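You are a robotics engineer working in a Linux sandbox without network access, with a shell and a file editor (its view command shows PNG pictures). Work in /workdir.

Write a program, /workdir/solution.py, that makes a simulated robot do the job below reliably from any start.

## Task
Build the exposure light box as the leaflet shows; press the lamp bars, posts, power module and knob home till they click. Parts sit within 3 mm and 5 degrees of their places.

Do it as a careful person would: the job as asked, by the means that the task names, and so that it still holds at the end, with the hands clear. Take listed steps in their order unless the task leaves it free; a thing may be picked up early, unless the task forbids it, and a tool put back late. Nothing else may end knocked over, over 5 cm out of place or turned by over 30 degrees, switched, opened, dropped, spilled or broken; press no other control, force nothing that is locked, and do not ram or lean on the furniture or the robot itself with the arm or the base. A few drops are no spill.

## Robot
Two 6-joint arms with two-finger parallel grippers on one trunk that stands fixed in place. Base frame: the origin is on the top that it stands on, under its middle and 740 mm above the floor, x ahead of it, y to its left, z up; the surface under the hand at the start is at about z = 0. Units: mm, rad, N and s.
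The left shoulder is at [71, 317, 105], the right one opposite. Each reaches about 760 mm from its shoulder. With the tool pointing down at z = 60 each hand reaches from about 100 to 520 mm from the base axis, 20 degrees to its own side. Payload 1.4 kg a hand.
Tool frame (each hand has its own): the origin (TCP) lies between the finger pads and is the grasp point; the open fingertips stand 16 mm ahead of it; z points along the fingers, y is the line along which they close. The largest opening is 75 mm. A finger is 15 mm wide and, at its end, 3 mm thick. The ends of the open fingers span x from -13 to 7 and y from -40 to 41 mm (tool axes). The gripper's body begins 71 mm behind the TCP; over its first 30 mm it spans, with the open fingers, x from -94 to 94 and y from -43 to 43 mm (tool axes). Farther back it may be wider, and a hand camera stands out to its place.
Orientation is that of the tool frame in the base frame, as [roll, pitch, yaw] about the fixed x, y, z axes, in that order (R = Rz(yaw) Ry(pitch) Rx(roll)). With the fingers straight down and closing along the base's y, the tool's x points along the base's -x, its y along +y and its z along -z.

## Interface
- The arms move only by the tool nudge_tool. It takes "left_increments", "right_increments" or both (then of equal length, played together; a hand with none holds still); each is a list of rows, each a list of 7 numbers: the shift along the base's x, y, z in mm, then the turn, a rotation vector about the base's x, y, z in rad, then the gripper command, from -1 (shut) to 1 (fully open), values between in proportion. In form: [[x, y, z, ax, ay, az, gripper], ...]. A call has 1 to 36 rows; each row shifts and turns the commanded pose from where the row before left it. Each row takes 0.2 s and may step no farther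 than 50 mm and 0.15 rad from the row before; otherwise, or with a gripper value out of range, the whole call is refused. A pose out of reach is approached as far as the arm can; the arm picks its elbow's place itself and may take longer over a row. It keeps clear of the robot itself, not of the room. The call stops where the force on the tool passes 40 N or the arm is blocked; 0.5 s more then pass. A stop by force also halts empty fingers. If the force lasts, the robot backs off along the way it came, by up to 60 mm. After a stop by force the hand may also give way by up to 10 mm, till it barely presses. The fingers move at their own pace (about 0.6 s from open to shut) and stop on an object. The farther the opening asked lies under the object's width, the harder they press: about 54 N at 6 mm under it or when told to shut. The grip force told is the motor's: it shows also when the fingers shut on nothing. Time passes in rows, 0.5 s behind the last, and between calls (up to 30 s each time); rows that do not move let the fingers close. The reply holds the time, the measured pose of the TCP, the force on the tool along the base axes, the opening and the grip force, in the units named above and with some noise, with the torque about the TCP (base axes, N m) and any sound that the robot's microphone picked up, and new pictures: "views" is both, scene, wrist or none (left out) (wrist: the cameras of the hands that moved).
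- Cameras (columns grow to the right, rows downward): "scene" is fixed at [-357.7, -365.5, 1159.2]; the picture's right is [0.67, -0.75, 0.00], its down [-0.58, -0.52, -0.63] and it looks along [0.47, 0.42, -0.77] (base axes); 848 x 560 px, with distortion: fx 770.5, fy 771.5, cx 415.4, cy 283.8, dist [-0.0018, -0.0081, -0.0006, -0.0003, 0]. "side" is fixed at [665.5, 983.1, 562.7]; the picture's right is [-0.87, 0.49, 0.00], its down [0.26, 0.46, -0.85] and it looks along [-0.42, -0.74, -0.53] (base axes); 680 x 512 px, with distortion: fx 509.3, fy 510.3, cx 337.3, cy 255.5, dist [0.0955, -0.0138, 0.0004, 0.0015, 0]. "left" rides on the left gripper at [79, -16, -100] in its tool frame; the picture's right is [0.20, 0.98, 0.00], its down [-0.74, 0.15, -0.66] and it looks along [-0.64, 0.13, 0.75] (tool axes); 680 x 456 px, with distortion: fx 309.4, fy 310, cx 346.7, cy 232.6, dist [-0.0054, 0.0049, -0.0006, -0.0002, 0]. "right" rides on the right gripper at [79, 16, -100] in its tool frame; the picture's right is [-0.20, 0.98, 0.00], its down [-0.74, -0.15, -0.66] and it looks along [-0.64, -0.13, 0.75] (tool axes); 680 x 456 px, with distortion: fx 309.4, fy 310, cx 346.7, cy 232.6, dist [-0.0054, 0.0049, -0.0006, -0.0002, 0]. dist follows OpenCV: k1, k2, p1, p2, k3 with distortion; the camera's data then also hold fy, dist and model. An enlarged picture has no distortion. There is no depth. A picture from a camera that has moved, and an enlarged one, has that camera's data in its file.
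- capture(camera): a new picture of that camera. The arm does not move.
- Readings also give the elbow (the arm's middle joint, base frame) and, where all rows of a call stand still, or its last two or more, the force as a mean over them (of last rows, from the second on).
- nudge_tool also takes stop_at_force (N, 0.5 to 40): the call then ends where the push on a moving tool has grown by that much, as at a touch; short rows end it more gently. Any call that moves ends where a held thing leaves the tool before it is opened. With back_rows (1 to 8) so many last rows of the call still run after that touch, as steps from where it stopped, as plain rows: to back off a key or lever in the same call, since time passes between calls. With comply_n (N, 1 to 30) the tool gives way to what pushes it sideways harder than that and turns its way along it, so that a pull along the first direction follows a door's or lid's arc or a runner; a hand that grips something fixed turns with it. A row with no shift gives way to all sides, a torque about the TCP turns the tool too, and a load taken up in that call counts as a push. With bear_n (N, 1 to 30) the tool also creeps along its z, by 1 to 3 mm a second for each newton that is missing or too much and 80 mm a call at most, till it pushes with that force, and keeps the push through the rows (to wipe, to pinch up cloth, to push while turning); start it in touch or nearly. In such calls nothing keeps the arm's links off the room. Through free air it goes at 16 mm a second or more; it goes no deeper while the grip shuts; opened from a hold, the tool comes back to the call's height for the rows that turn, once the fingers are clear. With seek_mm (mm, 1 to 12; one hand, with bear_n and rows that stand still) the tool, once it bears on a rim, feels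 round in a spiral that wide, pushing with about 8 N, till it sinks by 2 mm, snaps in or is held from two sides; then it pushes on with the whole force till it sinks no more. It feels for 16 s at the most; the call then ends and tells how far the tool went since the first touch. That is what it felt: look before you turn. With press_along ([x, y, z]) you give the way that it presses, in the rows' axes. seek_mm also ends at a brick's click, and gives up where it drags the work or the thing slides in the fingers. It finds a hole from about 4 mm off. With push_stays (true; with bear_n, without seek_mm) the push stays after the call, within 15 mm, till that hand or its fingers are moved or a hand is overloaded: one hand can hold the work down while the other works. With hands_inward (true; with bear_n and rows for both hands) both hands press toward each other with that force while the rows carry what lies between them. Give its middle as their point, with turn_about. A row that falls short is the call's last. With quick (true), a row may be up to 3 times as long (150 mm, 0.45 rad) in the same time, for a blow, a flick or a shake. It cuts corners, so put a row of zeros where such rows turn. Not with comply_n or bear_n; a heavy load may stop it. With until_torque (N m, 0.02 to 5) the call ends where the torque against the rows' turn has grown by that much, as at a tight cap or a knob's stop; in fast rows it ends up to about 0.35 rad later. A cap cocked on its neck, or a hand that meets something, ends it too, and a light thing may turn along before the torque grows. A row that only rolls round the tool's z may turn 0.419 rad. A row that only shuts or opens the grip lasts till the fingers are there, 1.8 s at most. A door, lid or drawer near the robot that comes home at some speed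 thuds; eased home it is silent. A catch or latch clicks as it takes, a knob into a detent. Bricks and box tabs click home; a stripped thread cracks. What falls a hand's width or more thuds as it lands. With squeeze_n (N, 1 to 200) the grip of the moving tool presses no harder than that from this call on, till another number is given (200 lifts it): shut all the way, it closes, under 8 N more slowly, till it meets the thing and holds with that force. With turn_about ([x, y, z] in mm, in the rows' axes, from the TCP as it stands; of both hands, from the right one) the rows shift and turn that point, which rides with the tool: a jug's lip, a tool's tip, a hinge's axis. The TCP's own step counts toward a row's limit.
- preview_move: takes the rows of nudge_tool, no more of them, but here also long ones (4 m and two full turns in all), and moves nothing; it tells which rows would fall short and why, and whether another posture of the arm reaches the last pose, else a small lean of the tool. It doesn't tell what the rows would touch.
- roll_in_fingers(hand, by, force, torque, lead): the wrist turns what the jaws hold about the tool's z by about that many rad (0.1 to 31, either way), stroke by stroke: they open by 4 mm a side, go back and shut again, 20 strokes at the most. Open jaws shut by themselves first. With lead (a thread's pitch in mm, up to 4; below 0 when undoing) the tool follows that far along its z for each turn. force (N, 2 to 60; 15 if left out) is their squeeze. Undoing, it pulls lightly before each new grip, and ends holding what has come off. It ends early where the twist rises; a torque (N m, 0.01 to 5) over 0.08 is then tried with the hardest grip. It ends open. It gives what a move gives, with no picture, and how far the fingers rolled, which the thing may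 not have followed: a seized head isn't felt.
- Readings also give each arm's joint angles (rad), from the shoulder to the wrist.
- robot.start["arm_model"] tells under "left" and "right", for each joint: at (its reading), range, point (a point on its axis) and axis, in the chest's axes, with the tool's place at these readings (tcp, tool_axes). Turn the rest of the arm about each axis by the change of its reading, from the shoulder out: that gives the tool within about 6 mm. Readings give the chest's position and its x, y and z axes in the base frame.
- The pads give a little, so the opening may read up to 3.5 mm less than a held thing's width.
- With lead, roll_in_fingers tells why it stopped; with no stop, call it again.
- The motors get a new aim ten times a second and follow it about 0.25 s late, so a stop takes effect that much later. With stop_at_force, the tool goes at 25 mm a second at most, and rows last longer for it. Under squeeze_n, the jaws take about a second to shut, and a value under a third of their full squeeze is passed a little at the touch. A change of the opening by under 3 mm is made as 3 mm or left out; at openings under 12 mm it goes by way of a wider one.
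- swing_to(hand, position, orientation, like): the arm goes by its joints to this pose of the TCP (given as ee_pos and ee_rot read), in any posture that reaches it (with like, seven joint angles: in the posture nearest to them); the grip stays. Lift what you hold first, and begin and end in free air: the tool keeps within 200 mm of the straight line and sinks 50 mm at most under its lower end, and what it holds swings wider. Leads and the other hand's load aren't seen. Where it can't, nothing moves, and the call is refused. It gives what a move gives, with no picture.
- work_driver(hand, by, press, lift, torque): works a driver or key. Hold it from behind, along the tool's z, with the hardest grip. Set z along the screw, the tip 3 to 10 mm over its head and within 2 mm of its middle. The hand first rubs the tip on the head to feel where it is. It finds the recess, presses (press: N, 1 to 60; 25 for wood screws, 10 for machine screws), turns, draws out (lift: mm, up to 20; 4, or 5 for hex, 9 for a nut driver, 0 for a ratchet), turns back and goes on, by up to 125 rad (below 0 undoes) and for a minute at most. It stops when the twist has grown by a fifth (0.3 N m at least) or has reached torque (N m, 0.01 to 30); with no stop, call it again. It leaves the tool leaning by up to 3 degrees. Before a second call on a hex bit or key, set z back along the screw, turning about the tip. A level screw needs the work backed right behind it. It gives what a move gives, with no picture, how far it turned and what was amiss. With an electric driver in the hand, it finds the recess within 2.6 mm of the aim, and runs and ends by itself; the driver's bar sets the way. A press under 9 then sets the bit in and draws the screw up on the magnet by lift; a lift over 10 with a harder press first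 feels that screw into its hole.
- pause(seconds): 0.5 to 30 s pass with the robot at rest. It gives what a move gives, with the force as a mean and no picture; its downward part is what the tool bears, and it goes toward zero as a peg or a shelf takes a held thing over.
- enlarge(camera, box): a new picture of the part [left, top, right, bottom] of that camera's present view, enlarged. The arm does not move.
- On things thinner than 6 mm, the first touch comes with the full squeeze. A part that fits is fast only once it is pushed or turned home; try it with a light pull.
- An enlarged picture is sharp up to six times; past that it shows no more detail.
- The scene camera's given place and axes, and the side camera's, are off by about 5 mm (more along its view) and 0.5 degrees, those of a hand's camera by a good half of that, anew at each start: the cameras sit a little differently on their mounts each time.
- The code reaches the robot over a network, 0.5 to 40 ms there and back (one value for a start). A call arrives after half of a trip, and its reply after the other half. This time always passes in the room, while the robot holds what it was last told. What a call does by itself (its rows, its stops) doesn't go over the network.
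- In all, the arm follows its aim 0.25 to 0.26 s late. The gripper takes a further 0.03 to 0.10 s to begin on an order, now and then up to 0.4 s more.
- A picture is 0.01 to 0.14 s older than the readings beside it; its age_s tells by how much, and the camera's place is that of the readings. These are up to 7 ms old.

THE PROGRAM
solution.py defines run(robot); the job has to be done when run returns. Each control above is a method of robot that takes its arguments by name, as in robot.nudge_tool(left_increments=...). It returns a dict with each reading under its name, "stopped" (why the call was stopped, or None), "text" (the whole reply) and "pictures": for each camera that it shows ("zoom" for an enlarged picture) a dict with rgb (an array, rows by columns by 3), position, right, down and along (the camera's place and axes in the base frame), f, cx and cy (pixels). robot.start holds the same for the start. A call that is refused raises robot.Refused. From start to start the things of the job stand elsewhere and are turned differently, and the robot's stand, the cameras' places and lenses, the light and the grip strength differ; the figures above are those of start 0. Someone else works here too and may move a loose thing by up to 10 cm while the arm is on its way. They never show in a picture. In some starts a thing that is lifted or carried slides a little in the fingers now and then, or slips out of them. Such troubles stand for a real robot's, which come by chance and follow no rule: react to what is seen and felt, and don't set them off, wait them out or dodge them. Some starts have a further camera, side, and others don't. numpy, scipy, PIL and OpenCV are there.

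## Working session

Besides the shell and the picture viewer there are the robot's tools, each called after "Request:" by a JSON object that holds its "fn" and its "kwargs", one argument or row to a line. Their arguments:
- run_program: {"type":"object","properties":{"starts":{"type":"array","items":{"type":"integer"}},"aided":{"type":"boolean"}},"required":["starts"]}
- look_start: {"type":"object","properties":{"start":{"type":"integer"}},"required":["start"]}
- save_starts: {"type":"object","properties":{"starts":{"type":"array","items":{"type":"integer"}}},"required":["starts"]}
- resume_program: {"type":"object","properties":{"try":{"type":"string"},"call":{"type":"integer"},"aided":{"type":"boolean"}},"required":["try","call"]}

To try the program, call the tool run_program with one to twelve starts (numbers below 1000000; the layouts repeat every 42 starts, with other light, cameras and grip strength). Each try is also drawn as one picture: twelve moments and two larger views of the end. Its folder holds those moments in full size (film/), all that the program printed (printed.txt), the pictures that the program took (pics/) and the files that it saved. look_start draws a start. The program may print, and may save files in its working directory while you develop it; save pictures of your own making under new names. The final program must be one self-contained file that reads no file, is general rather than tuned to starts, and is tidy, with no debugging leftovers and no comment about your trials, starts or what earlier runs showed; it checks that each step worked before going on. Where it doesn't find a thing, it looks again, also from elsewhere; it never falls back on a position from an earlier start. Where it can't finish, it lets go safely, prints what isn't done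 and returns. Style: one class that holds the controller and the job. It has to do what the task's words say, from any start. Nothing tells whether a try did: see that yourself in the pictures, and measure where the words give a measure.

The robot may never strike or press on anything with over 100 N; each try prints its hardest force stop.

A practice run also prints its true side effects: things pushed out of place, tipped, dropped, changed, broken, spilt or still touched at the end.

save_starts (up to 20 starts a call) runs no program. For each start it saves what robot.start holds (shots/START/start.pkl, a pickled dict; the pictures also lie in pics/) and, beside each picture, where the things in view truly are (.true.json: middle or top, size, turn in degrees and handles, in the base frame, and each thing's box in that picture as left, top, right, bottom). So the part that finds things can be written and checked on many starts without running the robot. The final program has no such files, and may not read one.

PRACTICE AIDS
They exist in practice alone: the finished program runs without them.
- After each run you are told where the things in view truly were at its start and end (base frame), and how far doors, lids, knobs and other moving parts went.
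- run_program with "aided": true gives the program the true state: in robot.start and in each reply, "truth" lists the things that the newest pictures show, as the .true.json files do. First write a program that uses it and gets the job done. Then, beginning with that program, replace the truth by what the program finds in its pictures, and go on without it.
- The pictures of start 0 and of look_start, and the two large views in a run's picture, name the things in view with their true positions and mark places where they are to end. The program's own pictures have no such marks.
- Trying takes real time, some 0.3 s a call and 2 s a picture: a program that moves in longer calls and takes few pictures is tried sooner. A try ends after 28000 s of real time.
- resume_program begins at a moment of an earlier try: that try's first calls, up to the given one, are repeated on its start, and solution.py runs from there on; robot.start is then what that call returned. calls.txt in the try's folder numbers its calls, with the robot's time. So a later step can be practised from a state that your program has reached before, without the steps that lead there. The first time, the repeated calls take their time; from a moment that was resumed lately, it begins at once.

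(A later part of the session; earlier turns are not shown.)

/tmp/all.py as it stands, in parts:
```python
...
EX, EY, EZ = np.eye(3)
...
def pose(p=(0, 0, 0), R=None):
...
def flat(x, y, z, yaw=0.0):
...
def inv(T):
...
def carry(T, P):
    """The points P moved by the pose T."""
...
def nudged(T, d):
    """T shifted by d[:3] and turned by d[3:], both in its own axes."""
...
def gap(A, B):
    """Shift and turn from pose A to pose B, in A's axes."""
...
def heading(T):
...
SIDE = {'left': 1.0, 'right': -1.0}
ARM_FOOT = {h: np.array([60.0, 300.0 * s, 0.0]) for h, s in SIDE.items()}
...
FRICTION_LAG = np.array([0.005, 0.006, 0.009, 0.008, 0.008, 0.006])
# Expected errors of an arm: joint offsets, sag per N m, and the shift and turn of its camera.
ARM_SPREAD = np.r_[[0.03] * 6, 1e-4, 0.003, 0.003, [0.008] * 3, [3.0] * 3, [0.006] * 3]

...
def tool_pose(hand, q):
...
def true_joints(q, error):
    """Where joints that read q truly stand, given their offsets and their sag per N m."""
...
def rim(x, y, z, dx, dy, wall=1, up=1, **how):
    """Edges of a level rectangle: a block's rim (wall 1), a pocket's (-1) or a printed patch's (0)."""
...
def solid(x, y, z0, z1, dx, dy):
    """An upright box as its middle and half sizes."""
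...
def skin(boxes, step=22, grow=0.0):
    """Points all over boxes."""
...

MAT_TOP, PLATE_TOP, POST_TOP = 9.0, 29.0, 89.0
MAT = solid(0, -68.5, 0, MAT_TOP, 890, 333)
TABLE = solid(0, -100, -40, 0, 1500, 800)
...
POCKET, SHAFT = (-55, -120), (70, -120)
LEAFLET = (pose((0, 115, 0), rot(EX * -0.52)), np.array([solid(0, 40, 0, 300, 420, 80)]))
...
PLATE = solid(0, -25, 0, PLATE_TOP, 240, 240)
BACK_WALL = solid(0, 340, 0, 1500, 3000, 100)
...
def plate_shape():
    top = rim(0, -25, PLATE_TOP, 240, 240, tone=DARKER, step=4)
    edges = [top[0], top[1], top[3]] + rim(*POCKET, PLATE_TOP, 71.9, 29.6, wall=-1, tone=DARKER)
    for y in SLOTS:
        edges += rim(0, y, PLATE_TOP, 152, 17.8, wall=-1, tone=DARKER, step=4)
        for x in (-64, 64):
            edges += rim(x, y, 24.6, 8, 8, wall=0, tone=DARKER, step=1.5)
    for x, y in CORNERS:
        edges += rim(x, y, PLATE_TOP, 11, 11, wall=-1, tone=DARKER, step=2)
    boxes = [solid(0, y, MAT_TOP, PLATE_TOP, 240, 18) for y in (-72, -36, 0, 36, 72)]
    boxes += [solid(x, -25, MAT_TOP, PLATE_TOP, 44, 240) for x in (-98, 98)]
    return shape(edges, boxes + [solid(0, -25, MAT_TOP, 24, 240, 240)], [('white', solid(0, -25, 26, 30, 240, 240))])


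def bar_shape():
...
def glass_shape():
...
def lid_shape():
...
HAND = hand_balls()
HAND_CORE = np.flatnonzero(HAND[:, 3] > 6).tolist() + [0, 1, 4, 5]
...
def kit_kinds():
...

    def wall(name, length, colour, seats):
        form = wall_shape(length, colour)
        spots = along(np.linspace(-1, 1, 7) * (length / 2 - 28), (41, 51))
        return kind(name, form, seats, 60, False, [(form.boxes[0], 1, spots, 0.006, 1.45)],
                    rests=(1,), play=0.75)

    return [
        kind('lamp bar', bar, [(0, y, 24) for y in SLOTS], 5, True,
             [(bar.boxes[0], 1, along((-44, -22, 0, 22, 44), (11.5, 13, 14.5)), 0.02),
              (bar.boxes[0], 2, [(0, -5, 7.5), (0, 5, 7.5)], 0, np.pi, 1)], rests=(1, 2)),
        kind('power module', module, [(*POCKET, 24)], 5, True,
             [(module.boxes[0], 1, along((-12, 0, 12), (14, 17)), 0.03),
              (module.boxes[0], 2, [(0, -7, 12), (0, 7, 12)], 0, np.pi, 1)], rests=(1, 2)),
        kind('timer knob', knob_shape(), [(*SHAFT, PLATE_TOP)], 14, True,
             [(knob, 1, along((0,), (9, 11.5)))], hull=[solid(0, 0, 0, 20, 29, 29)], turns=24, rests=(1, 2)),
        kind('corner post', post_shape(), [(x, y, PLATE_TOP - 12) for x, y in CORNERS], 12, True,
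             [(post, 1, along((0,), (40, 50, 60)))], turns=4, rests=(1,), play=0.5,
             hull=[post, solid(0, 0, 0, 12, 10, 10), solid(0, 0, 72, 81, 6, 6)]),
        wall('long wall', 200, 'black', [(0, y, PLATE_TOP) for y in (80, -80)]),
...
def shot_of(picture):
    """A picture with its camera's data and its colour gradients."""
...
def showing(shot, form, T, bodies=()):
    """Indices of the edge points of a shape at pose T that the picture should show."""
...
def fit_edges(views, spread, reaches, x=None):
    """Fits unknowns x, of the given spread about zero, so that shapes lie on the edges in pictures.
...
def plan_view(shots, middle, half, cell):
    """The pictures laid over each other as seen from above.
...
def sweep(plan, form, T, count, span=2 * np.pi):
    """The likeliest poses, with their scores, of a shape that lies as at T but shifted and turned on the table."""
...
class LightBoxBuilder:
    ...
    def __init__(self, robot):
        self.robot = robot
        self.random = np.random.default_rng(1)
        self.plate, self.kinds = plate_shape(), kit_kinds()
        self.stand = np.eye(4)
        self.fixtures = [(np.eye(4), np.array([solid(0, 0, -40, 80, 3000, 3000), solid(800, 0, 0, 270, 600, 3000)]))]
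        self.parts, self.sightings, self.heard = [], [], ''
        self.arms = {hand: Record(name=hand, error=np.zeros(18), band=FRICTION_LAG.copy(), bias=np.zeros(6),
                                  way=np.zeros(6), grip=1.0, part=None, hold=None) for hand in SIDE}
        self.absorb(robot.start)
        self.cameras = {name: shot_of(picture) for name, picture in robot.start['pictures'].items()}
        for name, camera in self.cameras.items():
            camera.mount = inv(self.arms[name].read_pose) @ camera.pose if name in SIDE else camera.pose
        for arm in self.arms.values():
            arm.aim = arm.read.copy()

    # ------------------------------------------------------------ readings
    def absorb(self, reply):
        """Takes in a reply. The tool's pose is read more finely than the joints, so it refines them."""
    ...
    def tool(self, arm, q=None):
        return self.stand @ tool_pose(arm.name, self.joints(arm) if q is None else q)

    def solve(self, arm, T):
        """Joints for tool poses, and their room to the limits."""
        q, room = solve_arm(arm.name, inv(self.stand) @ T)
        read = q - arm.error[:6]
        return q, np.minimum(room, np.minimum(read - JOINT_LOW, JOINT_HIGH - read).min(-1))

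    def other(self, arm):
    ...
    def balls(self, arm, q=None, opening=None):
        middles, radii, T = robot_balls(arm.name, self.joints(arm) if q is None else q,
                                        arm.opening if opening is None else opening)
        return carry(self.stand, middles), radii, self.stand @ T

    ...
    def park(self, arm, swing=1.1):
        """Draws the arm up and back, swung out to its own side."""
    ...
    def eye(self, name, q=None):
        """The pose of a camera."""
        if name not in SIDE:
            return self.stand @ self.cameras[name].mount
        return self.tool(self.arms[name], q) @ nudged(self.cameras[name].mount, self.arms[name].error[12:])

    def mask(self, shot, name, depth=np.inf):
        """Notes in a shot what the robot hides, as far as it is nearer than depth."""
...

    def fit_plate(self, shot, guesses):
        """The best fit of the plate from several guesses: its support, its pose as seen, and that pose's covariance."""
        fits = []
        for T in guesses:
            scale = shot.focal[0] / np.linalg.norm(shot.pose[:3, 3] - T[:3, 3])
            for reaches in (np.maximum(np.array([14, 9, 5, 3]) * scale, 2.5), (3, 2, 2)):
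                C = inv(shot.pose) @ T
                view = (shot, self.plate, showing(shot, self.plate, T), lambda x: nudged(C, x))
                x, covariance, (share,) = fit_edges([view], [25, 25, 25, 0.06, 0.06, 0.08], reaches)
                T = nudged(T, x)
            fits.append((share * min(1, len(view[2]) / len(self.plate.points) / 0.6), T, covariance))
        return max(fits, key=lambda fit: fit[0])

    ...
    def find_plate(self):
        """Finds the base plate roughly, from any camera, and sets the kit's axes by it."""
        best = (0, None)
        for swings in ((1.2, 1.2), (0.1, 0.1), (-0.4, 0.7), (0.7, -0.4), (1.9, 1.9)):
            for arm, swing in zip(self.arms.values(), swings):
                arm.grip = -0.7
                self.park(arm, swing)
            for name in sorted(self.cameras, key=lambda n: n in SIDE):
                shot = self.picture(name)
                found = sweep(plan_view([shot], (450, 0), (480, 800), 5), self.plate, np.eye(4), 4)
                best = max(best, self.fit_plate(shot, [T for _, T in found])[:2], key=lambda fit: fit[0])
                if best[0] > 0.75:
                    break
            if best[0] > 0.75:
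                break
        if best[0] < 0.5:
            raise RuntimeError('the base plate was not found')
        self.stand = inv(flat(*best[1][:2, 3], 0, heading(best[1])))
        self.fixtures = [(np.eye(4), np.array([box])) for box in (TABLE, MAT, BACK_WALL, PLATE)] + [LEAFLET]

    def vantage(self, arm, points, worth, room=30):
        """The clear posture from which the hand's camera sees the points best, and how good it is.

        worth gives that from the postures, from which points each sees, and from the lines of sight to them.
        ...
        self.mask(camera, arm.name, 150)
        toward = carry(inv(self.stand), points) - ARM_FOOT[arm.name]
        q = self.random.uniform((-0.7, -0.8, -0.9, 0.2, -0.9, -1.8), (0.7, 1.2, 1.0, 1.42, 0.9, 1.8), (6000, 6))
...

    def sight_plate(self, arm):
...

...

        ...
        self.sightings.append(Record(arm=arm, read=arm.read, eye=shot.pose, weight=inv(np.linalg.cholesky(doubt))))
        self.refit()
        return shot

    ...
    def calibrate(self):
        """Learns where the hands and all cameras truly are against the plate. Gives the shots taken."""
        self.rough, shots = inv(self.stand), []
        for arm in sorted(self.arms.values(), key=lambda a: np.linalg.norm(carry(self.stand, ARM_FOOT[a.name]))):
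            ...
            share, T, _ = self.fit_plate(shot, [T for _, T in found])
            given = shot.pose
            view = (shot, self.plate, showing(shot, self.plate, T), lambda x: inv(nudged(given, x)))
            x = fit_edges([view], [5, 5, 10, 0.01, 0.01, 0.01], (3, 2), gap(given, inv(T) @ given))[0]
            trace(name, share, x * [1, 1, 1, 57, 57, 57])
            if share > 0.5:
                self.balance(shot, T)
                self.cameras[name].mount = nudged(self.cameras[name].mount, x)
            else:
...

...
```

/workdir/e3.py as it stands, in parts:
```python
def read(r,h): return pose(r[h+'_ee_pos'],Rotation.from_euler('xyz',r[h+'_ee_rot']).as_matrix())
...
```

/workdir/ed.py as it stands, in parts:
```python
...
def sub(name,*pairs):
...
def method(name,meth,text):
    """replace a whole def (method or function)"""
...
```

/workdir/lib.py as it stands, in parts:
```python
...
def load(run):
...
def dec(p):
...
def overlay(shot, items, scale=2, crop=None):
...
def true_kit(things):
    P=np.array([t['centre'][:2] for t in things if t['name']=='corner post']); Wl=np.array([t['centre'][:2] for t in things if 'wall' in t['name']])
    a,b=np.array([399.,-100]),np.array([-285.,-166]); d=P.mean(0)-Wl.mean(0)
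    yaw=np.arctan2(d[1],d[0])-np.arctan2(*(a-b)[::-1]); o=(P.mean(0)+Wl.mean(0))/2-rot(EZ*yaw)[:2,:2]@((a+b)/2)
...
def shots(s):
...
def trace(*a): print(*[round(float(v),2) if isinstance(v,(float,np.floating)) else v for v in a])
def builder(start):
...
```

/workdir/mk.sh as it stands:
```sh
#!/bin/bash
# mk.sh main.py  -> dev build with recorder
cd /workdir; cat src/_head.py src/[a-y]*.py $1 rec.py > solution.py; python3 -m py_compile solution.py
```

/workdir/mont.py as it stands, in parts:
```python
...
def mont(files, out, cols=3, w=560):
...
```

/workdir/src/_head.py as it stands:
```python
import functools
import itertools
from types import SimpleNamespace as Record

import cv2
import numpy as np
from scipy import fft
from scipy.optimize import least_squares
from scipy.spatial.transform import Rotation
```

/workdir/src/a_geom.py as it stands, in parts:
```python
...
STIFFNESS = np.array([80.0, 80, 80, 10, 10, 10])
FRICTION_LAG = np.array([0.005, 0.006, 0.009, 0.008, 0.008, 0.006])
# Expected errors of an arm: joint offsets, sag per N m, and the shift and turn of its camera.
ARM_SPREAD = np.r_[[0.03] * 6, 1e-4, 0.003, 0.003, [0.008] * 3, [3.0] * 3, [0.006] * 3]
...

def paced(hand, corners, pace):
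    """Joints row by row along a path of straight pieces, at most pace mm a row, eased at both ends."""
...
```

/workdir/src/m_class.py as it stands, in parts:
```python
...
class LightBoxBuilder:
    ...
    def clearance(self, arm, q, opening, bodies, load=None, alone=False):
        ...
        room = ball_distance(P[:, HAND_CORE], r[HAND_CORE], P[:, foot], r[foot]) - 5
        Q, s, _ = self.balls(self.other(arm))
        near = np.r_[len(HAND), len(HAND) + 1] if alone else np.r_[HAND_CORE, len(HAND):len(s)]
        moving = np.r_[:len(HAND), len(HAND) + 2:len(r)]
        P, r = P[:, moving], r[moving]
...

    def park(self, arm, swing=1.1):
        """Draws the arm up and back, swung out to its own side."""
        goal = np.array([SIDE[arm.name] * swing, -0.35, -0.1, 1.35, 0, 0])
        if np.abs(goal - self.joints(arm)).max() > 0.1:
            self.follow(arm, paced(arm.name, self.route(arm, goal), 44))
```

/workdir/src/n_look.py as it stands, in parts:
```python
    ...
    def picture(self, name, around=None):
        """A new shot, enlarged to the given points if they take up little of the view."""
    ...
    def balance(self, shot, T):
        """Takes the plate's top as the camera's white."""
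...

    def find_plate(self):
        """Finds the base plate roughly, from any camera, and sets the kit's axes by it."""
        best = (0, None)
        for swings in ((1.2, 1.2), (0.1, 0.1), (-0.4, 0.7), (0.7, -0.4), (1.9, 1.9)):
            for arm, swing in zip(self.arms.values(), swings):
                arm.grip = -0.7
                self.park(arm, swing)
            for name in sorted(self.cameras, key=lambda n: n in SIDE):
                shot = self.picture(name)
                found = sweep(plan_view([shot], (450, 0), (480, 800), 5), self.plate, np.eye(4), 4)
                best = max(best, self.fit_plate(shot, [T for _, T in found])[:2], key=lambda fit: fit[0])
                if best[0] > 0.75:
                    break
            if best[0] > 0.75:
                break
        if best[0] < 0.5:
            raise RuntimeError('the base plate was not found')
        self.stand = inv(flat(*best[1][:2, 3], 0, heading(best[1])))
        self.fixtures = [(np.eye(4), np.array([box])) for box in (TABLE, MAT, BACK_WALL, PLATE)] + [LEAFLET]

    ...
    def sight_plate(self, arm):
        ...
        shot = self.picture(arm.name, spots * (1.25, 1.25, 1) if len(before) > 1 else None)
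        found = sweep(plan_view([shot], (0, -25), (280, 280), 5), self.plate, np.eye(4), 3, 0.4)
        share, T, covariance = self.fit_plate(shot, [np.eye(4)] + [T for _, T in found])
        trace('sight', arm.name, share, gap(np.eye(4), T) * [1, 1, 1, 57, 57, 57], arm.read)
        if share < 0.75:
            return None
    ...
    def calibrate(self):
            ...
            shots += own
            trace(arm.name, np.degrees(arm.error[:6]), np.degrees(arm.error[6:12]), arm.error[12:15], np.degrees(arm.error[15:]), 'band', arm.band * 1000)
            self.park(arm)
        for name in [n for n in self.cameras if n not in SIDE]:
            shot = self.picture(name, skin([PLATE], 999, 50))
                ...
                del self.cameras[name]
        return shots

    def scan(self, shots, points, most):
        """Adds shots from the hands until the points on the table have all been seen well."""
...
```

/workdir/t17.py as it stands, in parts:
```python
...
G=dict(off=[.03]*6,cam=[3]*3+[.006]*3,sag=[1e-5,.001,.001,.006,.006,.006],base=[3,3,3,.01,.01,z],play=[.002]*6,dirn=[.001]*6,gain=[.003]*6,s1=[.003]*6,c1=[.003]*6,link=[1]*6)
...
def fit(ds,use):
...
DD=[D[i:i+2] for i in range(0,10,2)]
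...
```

```bash
cd /workdir && cat >> lib.py <<'EOF'
def fat(d):
    s=Record(**d); s.image=cv2.imdecode(d['image'],-1).astype(np.float32)/200; s.hidden=cv2.imdecode(d['hidden'],-1)
    s.gx=cv2.Sobel(s.image,cv2.CV_32F,1,0,scale=0.125); s.gy=cv2.Sobel(s.image,cv2.CV_32F,0,1,scale=0.125); return s
EOF
cat > t18.py <<'EOF'
from lib import *
for n in (0,14,21):
    S=pickle.load(open(f'runs/010_start{n}/survey.pkl','rb'))
    for form,T0 in ((glass_shape(),flat(-285,3,9)),(lid_shape(),flat(259,20,9)),(bar_shape(),flat(252,-127,9))):
        out=[]
        for d in S['shots'][:16]:
            s=fat(d); T=T0
            if len(showing(s,form,T))<0.4*len(form.points): continue
            for reaches in ((12,8,5),(4,3,2,2)):
                C=inv(s.pose)@T; x,_,(sh,)=fit_edges([(s,form,showing(s,form,T),lambda x:nudged(C,x))],[10]*3+[.03]*3,reaches); T=nudged(T,x)
            if sh>.65: out.append(np.r_[gap(np.eye(4),T)*[1,1,1,57,57,57],sh])
        if out: print(n,len(out),np.median(out,0),np.std(out,0))
EOF
python3 t18.py
```

```text
0 8 [-290.75    8.33    5.25    0.03   -0.     -0.02    0.76] [1.37 1.21 0.95 0.16 0.11 0.21 0.06]
0 4 [256.33  27.41   3.34   0.5   -0.59   0.01   0.8 ] [1.33 0.95 1.63 0.53 0.33 0.17 0.1 ]
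0 3 [ 249.86 -121.19    8.03    1.6     0.44    0.14    0.81] [4.51 0.39 2.62 1.79 0.46 0.07 0.04]
14 8 [-290.18    7.99    5.39   -0.09   -0.02    0.09    0.84] [0.65 0.35 0.66 0.08 0.24 0.13 0.06]
14 5 [255.79  27.28   3.91   0.43  -0.42  -0.3    0.85] [1.51 0.75 0.92 0.48 0.25 0.24 0.08]
14 2 [ 257.45 -121.26    6.31    1.34    0.05    0.09    0.75] [1.51 0.01 0.08 0.16 0.22 0.13 0.  ]
21 9 [-290.8     8.6     4.76    0.02   -0.07   -0.05    0.79] [1.14 1.49 2.43 0.35 0.21 0.1  0.05]
21 1 [255.87  26.45   5.34   0.1   -0.18  -0.09   0.92] [0. 0. 0. 0. 0. 0. 0.]
21 1 [ 253.17 -121.97   13.13    0.01    0.33   -0.02    0.75] [0. 0. 0. 0. 0. 0. 0.]
```

```bash
cd /workdir && sed -n '1,/^DD=/p' t17.py > t19.py && cat >> t19.py <<'EOF'
def show(use,keys):
    R=[fit(d,use) for d in DD]; print(use,round(sum(r[0] for r in R)),np.vstack([r[1] for r in R]).std(0)*[1,1,1,57,57,57])
    for k in keys:
        A=np.array([p[k]*([1,1,1,57,57,57] if k in('base','K','tilt','cam') else 1 if k=='link' else 57) for r in R for p in r[2][:1+(k in G)]]).T; print(k,A[np.abs(A).max(1)>1e-3])
S['K']=[20,20,z,z,z,.003]; S['tilt']=[z,z,10,z,z,z]; G['base']=[z,z,z,.015,.015,z]
b=['K','off','cam','sag','tilt']
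show(b+['base'],['K','tilt','base','off'])
G['base']=[3,3,3,.015,.015,z]; show(b+['base'],['tilt','base'])
G['base']=[z,z,z,.015,.015,z]; show(b+['base','scale'],['tilt','scale','base'])
G['link']=[5]*6; show(b+['link','scale'],[]); G['gain']=G['s1']=G['c1']=[.02]*6; show(b+['gain','s1','c1'],[])
EOF
python3 t19.py
```

```text
['K', 'off', 'cam', 'sag', 'tilt', 'base'] 1483 [0.65 0.69 0.45 0.1  0.1  0.09]
K [[  6.84  -6.93   7.9    2.66   5.76]
 [ -6.75   3.52  -4.61 -20.61  -5.7 ]
 [ -0.63   1.49  -0.24   0.19  -0.37]]
tilt [[5.46 3.53 4.98 6.43 2.66]]
base [[-0.11 -0.27 -0.09  0.07 -0.05  0.07  0.2  -0.08  0.29 -0.43]
 [-1.34 -0.44 -0.63 -0.3  -1.11 -1.1  -0.79 -0.95 -0.53 -0.93]]
off [[-0.68 -1.09  1.29  2.17  0.42 -0.25 -0.51  0.05 -1.02 -0.38]
 [ 0.12  0.22  0.68 -0.84  0.18  0.04  0.22  0.03 -0.41  0.47]
 [ 1.28 -0.15  0.16  0.47  0.4   0.54  0.07  0.33  0.83 -0.  ]
 [-1.63  2.1   1.42 -3.09 -0.41  0.02  3.49  2.23 -1.    0.55]
 [ 0.4   1.39  1.89 -1.39 -1.57 -0.08  2.29  1.5   1.06 -0.7 ]
 [ 0.68  1.5  -1.87  2.85 -2.5   0.82  0.46 -2.19  4.8  -1.16]]
['K', 'off', 'cam', 'sag', 'tilt', 'base'] 1360 [0.54 0.6  0.43 0.09 0.08 0.08]
tilt [[4.76 2.59 3.79 6.14 3.07]]
base [[-4.45  4.63  8.6  -8.59 -1.43  1.59  1.26 -0.81 -1.99  2.15]
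 [ 1.37 -1.33  1.8  -1.75  2.67 -2.64 -0.    0.06 -0.74  0.8 ]
 [-0.31 -0.12  1.29 -1.53 -0.67  0.32 -0.12 -0.43 -1.09  0.82]
 [ 0.02 -0.31  0.08 -0.07  0.13 -0.15  0.19 -0.09  0.23 -0.33]
 [-1.19 -0.57 -0.89 -0.01 -1.02 -1.03 -0.81 -0.92 -0.5  -1.01]]
['K', 'off', 'cam', 'sag', 'tilt', 'base', 'scale'] 1491 [0.64 0.67 0.44 0.1  0.1  0.09]
tilt [[5.88 3.8  6.77 6.83 2.79]]
scale [[-0.13 -0.06 -0.23 -0.09 -0.02]]
base [[-0.1  -0.32 -0.06  0.05  0.01 -0.07  0.23 -0.12  0.3  -0.43]
 [-1.32 -0.44 -0.61 -0.29 -1.03 -1.04 -0.78 -0.92 -0.53 -0.92]]
['K', 'off', 'cam', 'sag', 'tilt', 'link', 'scale'] 2183 [1.11 1.13 0.58 0.17 0.19 0.18]
['K', 'off', 'cam', 'sag', 'tilt', 'gain', 's1', 'c1'] 2230 [0.95 1.15 0.59 0.13 0.14 0.15]
```

```bash
cd /workdir
python3 - <<'EOF'
from ed import *
sub('c_',"9.0, 29.0, 89.0","9.0, 33.0, 93.0","rim(x, y, 24.6, 8","rim(x, y, PLATE_TOP - 4.4, 8","solid(0, -25, MAT_TOP, 24, 240, 240)], [('white', solid(0, -25, 26, 30,","solid(0, -25, MAT_TOP, 28, 240, 240)], [('white', solid(0, -25, 30, 34,","[(0, y, 24) for","[(0, y, PLATE_TOP - 5) for","[(*POCKET, 24)]","[(*POCKET, PLATE_TOP - 5)]")
sub('lib.py',"np.array([399.,-100]),np.array([-285.,-166])","np.array([394.5,-94]),np.array([-289.5,-160])")
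sub('a_',"joint offsets, sag per N m, and the shift and turn of its camera.","joint offsets, sag per N m, the shift and turn of its camera, and those of its foot.","[[0.03] * 6, 1e-4, 0.003, 0.003, [0.008] * 3, [3.0] * 3, [0.006] * 3]","""[1e-4, 0.012, 0.012, [0.04] * 3, 1e-5, 0.001, 0.001, [0.006] * 3, [3.0] * 3, [0.005] * 3,
                   20, 20, 2, 0.008, 0.018, 0.02]""")
sub('m_',"Record(name=hand, error=np.zeros(18), band","Record(name=hand, error=np.zeros(24), stand=np.eye(4), band","return self.stand @ tool_pose","return arm.stand @ tool_pose","inv(self.stand) @ T","inv(arm.stand) @ T","carry(self.stand, middles), radii, self.stand @ T","carry(arm.stand, middles), radii, arm.stand @ T")
sub('n_',".error[12:])",".error[12:18])","carry(inv(self.stand), points)","carry(inv(arm.stand), points)","self.refit()","self.refit(arm)","self.rough, shots = inv(self.stand), []","shots = []",
"""        self.fixtures = [(np.eye(4), np.array([box]))""","""        for arm in self.arms.values():
            arm.stand = self.stand
        self.fixtures = [(np.eye(4), np.array([box]))""",
"def fit_plate(self, shot, guesses):","def fit_plate(self, shot, guesses, spread=(25, 25, 25, 0.06, 0.06, 0.08)):","[view], [25, 25, 25, 0.06, 0.06, 0.08], reaches","[view], spread, reaches",
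"""            given = shot.pose
            view = (shot, self.plate, showing(shot, self.plate, T), lambda x: inv(nudged(given, x)))
            x = fit_edges([view], [5, 5, 10, 0.01, 0.01, 0.01], (3, 2), gap(given, inv(T) @ given))[0]
            trace(name, share, x * [1, 1, 1, 57, 57, 57])
""","""            trace(name, share, gap(np.eye(4), T) * [1, 1, 1, 57, 57, 57])
""","mount = nudged(self.cameras[name].mount, x)","mount = inv(T @ self.stand) @ shot.pose","if share > 0.5:","if share > 0.7:")
method('n_','refit','''
    def refit(self, arm):
        """Fits the errors of an arm to all its sightings of the plate."""
        own = [s for s in self.sightings if s.arm is arm]
        foot = pose(ARM_FOOT[arm.name])
        stand = lambda error: nudged(self.stand @ foot, error[18:]) @ inv(foot)

        def misses(u):
            error = u * ARM_SPREAD
            tools = stand(error) @ tool_pose(arm.name, true_joints(np.array([s.read for s in own]), error))
            off = gap(np.array([s.eye for s in own]), tools @ nudged(self.cameras[arm.name].mount, error[12:18]))
            return np.concatenate([u] + [s.weight @ d for s, d in zip(own, off)])

        fit = least_squares(misses, arm.error / ARM_SPREAD, loss='soft_l1', f_scale=2.5, max_nfev=25)
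        arm.error = fit.x * ARM_SPREAD
        arm.stand = stand(arm.error)
        trace('  refit rms', np.sqrt(np.mean(fit.fun[24:] ** 2)))
''')
EOF
cat > t20.py <<'EOF'
from lib import *
import re,time
ims=[]
for n in (0,2,14):
    L=load(f'010_start{n}'); b=builder(dict(L[0][3],pictures={k:dec(p) for k,p in L[0][3]['pictures'].items()})); K=true_kit(shots(n)[1]); b.stand=inv(K)
    for a in b.arms.values(): a.stand=b.stand
    for line in open(f'runs/010_start{n}/trace.txt'):
        m=re.match(r'\[(\d+).*?\] (?:sight )?(left|right|scene|side) ([\d.]+) ',line)
        if m and float(m[3])<.8:
            i=int(m[1]); b.absorb([l for l in L[:i] if 't' in l[3]][-1][3]); s=shot_of(dec(list(L[i][3]['pictures'].values())[0])); s.pose=b.eye(m[2]); b.mask(s,m[2],np.linalg.norm(s.pose[:3,3]))
            t=time.time(); plan=plan_view([s],(0,-25),(280,280),5); g=[T for dz in(0,-20,20) for _,T in sweep(plan,b.plate,pose(EZ*dz),3,.4)]
            r=[b.fit_plate(s,[T]) for T in g]; sh,T,_=max(r,key=lambda f:f[0]); print(n,i,m[2],m[3],np.array([f[0] for f in r]),gap(np.eye(4),T)*[1,1,1,57,57,57],round(time.time()-t,1))
            ims.append(overlay(s,[(b.plate,showing(s,b.plate,T),inv(s.pose)@T)],1))
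mont(ims,'m1.png',4,420)
EOF
python3 t20.py
```

```text
0 22 right 0.67 [0.29 0.31 0.5  0.34 0.28 0.24 0.98 0.6  0.6 ] [-16.4    4.76  17.56   2.77   1.94   1.6 ] 0.4
0 24 right 0.45 [0.32 0.33 0.27 0.32 0.27 0.31 0.98 0.56 0.6 ] [-18.91  13.89  24.31   2.98   2.31   0.47] 0.4
0 26 right 0.4 [0.4  0.35 0.28 0.37 0.36 0.23 0.41 0.57 0.59] [-21.66  42.72  26.17   1.88   2.68   0.72] 0.4
0 28 right 0.36 [0.98 0.98 0.28 0.38 0.33 0.3  0.98 0.64 0.61] [-17.14  11.99  19.43   2.94   2.31   0.62] 0.4
2 22 left 0.52 [0.5  0.94 0.35 0.28 0.27 0.26 0.94 0.55 0.59] [21.52 -0.02 19.55  1.05 -1.85 -2.37] 0.4
2 41 side 0.5 [0.49 0.93 0.92 0.5  0.92 0.33 0.49 0.44 0.92] [ 0.18 -0.36  0.6   0.03 -0.12 -0.04] 0.5
14 11 left 0.31 [0.29 0.27 0.3  0.37 0.37 0.37 0.99 0.46 0.3 ] [ 8.38 15.83 23.19  3.39 -1.77 -0.17] 0.5
14 17 left 0.66 [0.44 0.66 0.97 0.35 0.36 0.51 0.66 0.23 0.48] [19.55 -6.46 -0.56  0.13 -5.23  0.79] 0.5
14 34 right 0.62 [0.39 0.36 0.31 0.39 0.37 0.32 0.98 0.98 0.59] [-22.44  10.67  25.71   1.28   4.53  -1.87] 0.4
14 50 scene 0.54 [0.15 0.41 0.55 0.18 0.55 0.41 0.18 0.55 0.41] [-3.38 99.03 -2.6  -0.16 -0.32 -0.06] 0.5
14 51 side 0.41 [0.38 0.5  0.33 0.49 0.41 0.31 0.49 0.34 0.32] [ 29.46 -62.36  10.76   0.65  -0.31  -2.29] 0.4
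```

View /workdir/m1.png

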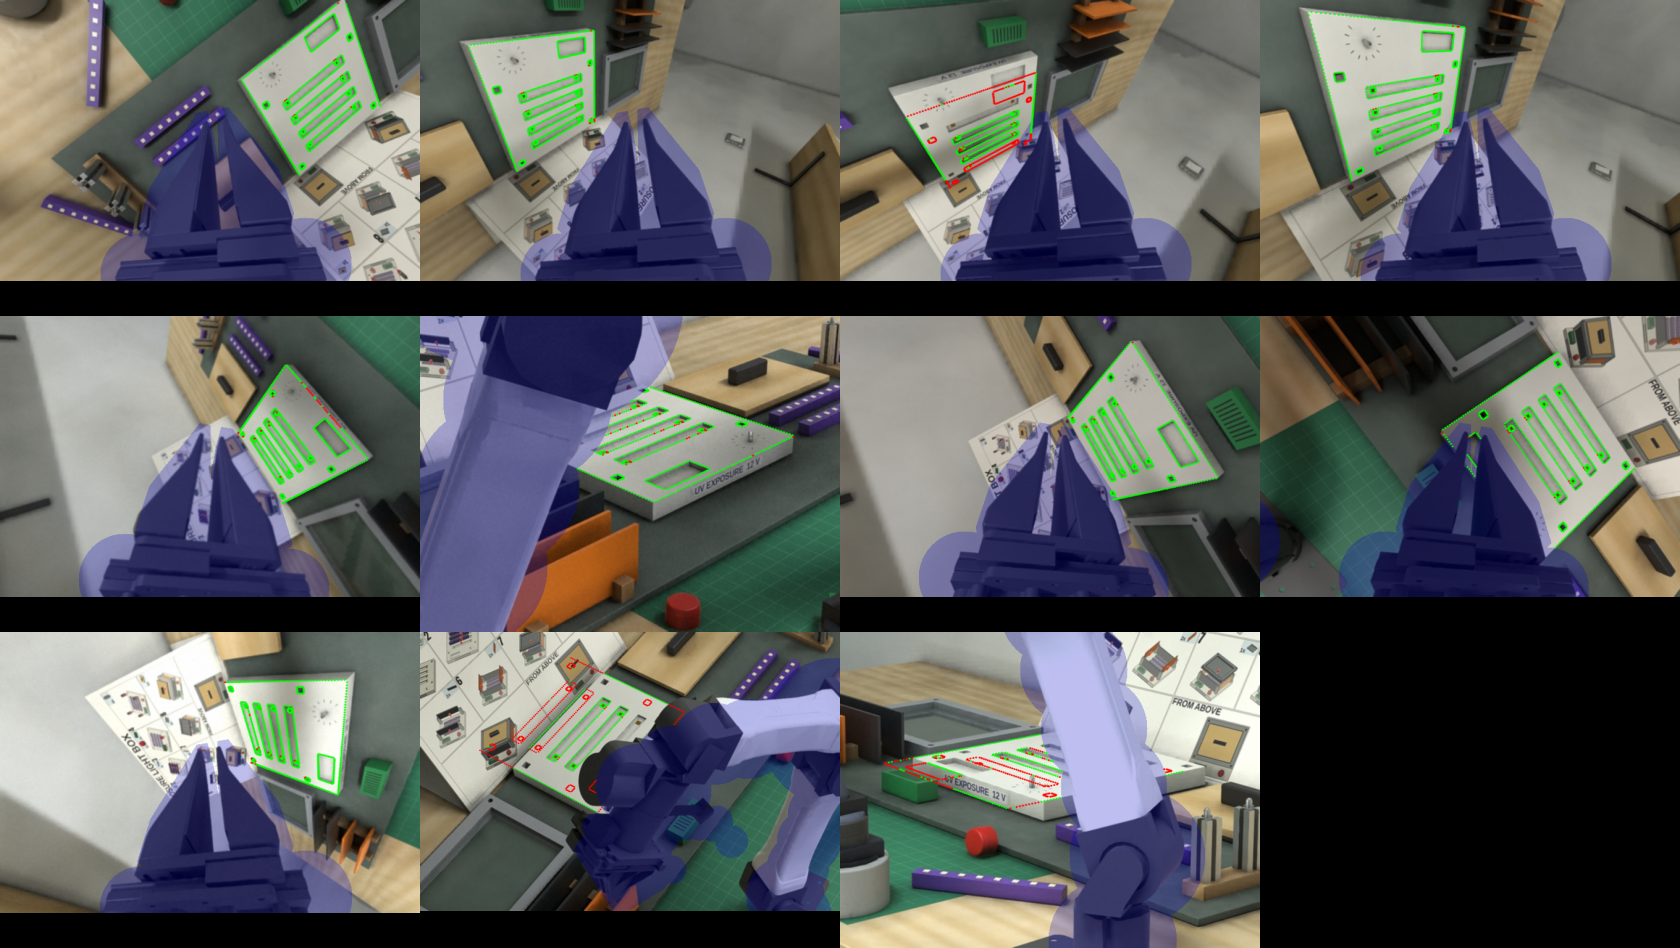

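```bash
cd /workdir && python3 - <<'EOF'
from ed import *
sub('m_',"""        Q, s, _ = self.balls(self.other(arm))
        near = np.r_[len(HAND), len(HAND) + 1] if alone else np.r_[HAND_CORE, len(HAND):len(s)]
""","""        Q, s, _ = self.balls(self.other(arm), parked(self.other(arm).name) if alone else None)
        near = np.r_[HAND_CORE, len(HAND):len(s)]
""","def park(self, arm, swing=1.1):","def park(self, arm, *swing):",'''        """Draws the arm up and back, swung out to its own side."""
        goal = np.array([SIDE[arm.name] * swing, -0.35, -0.1, 1.35, 0, 0])
''','''        goal = parked(arm.name, *swing)
''')
sub('a_',"def paced(",'''def parked(hand, swing=1.1):
    """Joints of an arm that is drawn up and back, and swung out to its own side."""
    return np.array([SIDE[hand] * swing, -0.35, -0.1, 1.35, 0, 0])


def paced(''')
method('n_','fit_plate','''
    def fit_plate(self, shot, T):
        """Fits the plate from a guess. Gives the fit's support, the pose as seen, and that pose's covariance."""
        scale = shot.focal[0] / np.linalg.norm(shot.pose[:3, 3] - T[:3, 3])
        for reaches in (np.maximum(np.array([14, 9, 5, 3]) * scale, 2.5), (3, 2, 2)):
            C = inv(shot.pose) @ T
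            view = (shot, self.plate, showing(shot, self.plate, T), lambda x: nudged(C, x))
            x, covariance, (share,) = fit_edges([view], (25, 25, 25, 0.06, 0.06, 0.08), reaches)
            T = nudged(T, x)
        return Record(share=share * min(1, len(view[2]) / len(self.plate.points) / 0.6), pose=T, covariance=covariance)

    def locate_plate(self, shot, middle=(0, -25), half=(280, 280), span=0.4):
        """The best fit of the plate anywhere in a part of the table."""
        plan = plan_view([shot], middle, half, 5)
        best = self.fit_plate(shot, np.eye(4))
        for height in (0, 20, -20, None):
            if best.share < 0.92:
                guesses = ([best.pose @ pose(EY * y) for y in (-36, 36, -72, 72)] if height is None else
                           [T for _, T in sweep(plan, self.plate, pose(EZ * height), 3, span)])
                best = max([best] + [self.fit_plate(shot, T) for T in guesses], key=lambda fit: fit.share)
        return best
''')
method('n_','find_plate','''
    def find_plate(self):
        """Finds the base plate roughly, from any camera, and sets the kit's axes by it."""
        def fits():
            for swings in SWINGS:
                for arm, swing in zip(self.arms.values(), swings):
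                    arm.grip = -0.7
                    self.park(arm, swing)
                for name in sorted(self.cameras, key=lambda n: n in SIDE):
                    yield self.locate_plate(self.picture(name), (450, 0), (480, 800), 2 * np.pi)

        found = next((fit for fit in fits() if fit.share > 0.72), None)
        if found is None:
            raise RuntimeError('the base plate was not found')
        self.stand = inv(flat(*found.pose[:2, 3], 0, heading(found.pose)))
        for arm in self.arms.values():
            arm.stand = self.stand
        self.fixtures = [(np.eye(4), np.array([box])) for box in (TABLE, MAT, BACK_WALL, PLATE)] + [LEAFLET]
''')
sub('n_',"""        found = sweep(plan_view([shot], (0, -25), (280, 280), 5), self.plate, np.eye(4), 3, 0.4)
        share, T, covariance = self.fit_plate(shot, [np.eye(4)] + [T for _, T in found])
""","""        fit = self.locate_plate(shot)
        share, T, covariance = fit.share, fit.pose, fit.covariance
""","if share < 0.75:","if share < 0.78:","np.degrees(arm.error[15:]), 'band'","np.degrees(arm.error[15:18]), arm.error[18:21], np.degrees(arm.error[21:]), 'band'")
s=open('/workdir/src/n_look.py').read(); a=s.index("        for name in [n for n in self.cameras if n not in SIDE]:"); b=s.index("        return shots\n\n    def scan")
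open('/workdir/src/n_look.py','w').write(s[:a]+'''        waiting = [name for name in self.cameras if name not in SIDE]
        for swings in SWINGS[:3]:
            for arm, swing in zip(self.arms.values(), swings if waiting else ()):
                self.park(arm, swing)
            for name in list(waiting):
                shot = self.picture(name, skin([PLATE], 999, 50))
                fit = self.locate_plate(shot, span=0.05)
                trace(name, fit.share, gap(np.eye(4), fit.pose) * [1, 1, 1, 57, 57, 57])
                if fit.share > 0.78:
                    self.balance(shot, fit.pose)
                    self.cameras[name].mount = inv(fit.pose @ self.stand) @ shot.pose
                    waiting.remove(name)
        for name in waiting:
            del self.cameras[name]
'''+s[b:])
sub('a_',"FRICTION_LAG = np.array([0.005, 0.006, 0.009, 0.008, 0.008, 0.006])\n","FRICTION_LAG = np.array([0.004, 0.005, 0.008, 0.007, 0.007, 0.005])\nSWINGS = ((1.1, 1.1), (2.0, 2.0), (0.1, 0.1), (-0.4, 0.7), (0.7, -0.4))\n")
EOF
./mk.sh e4.py; rm -rf runs/008* runs/007* runs/010*/survey.pkl
```

```text
(no output)
```

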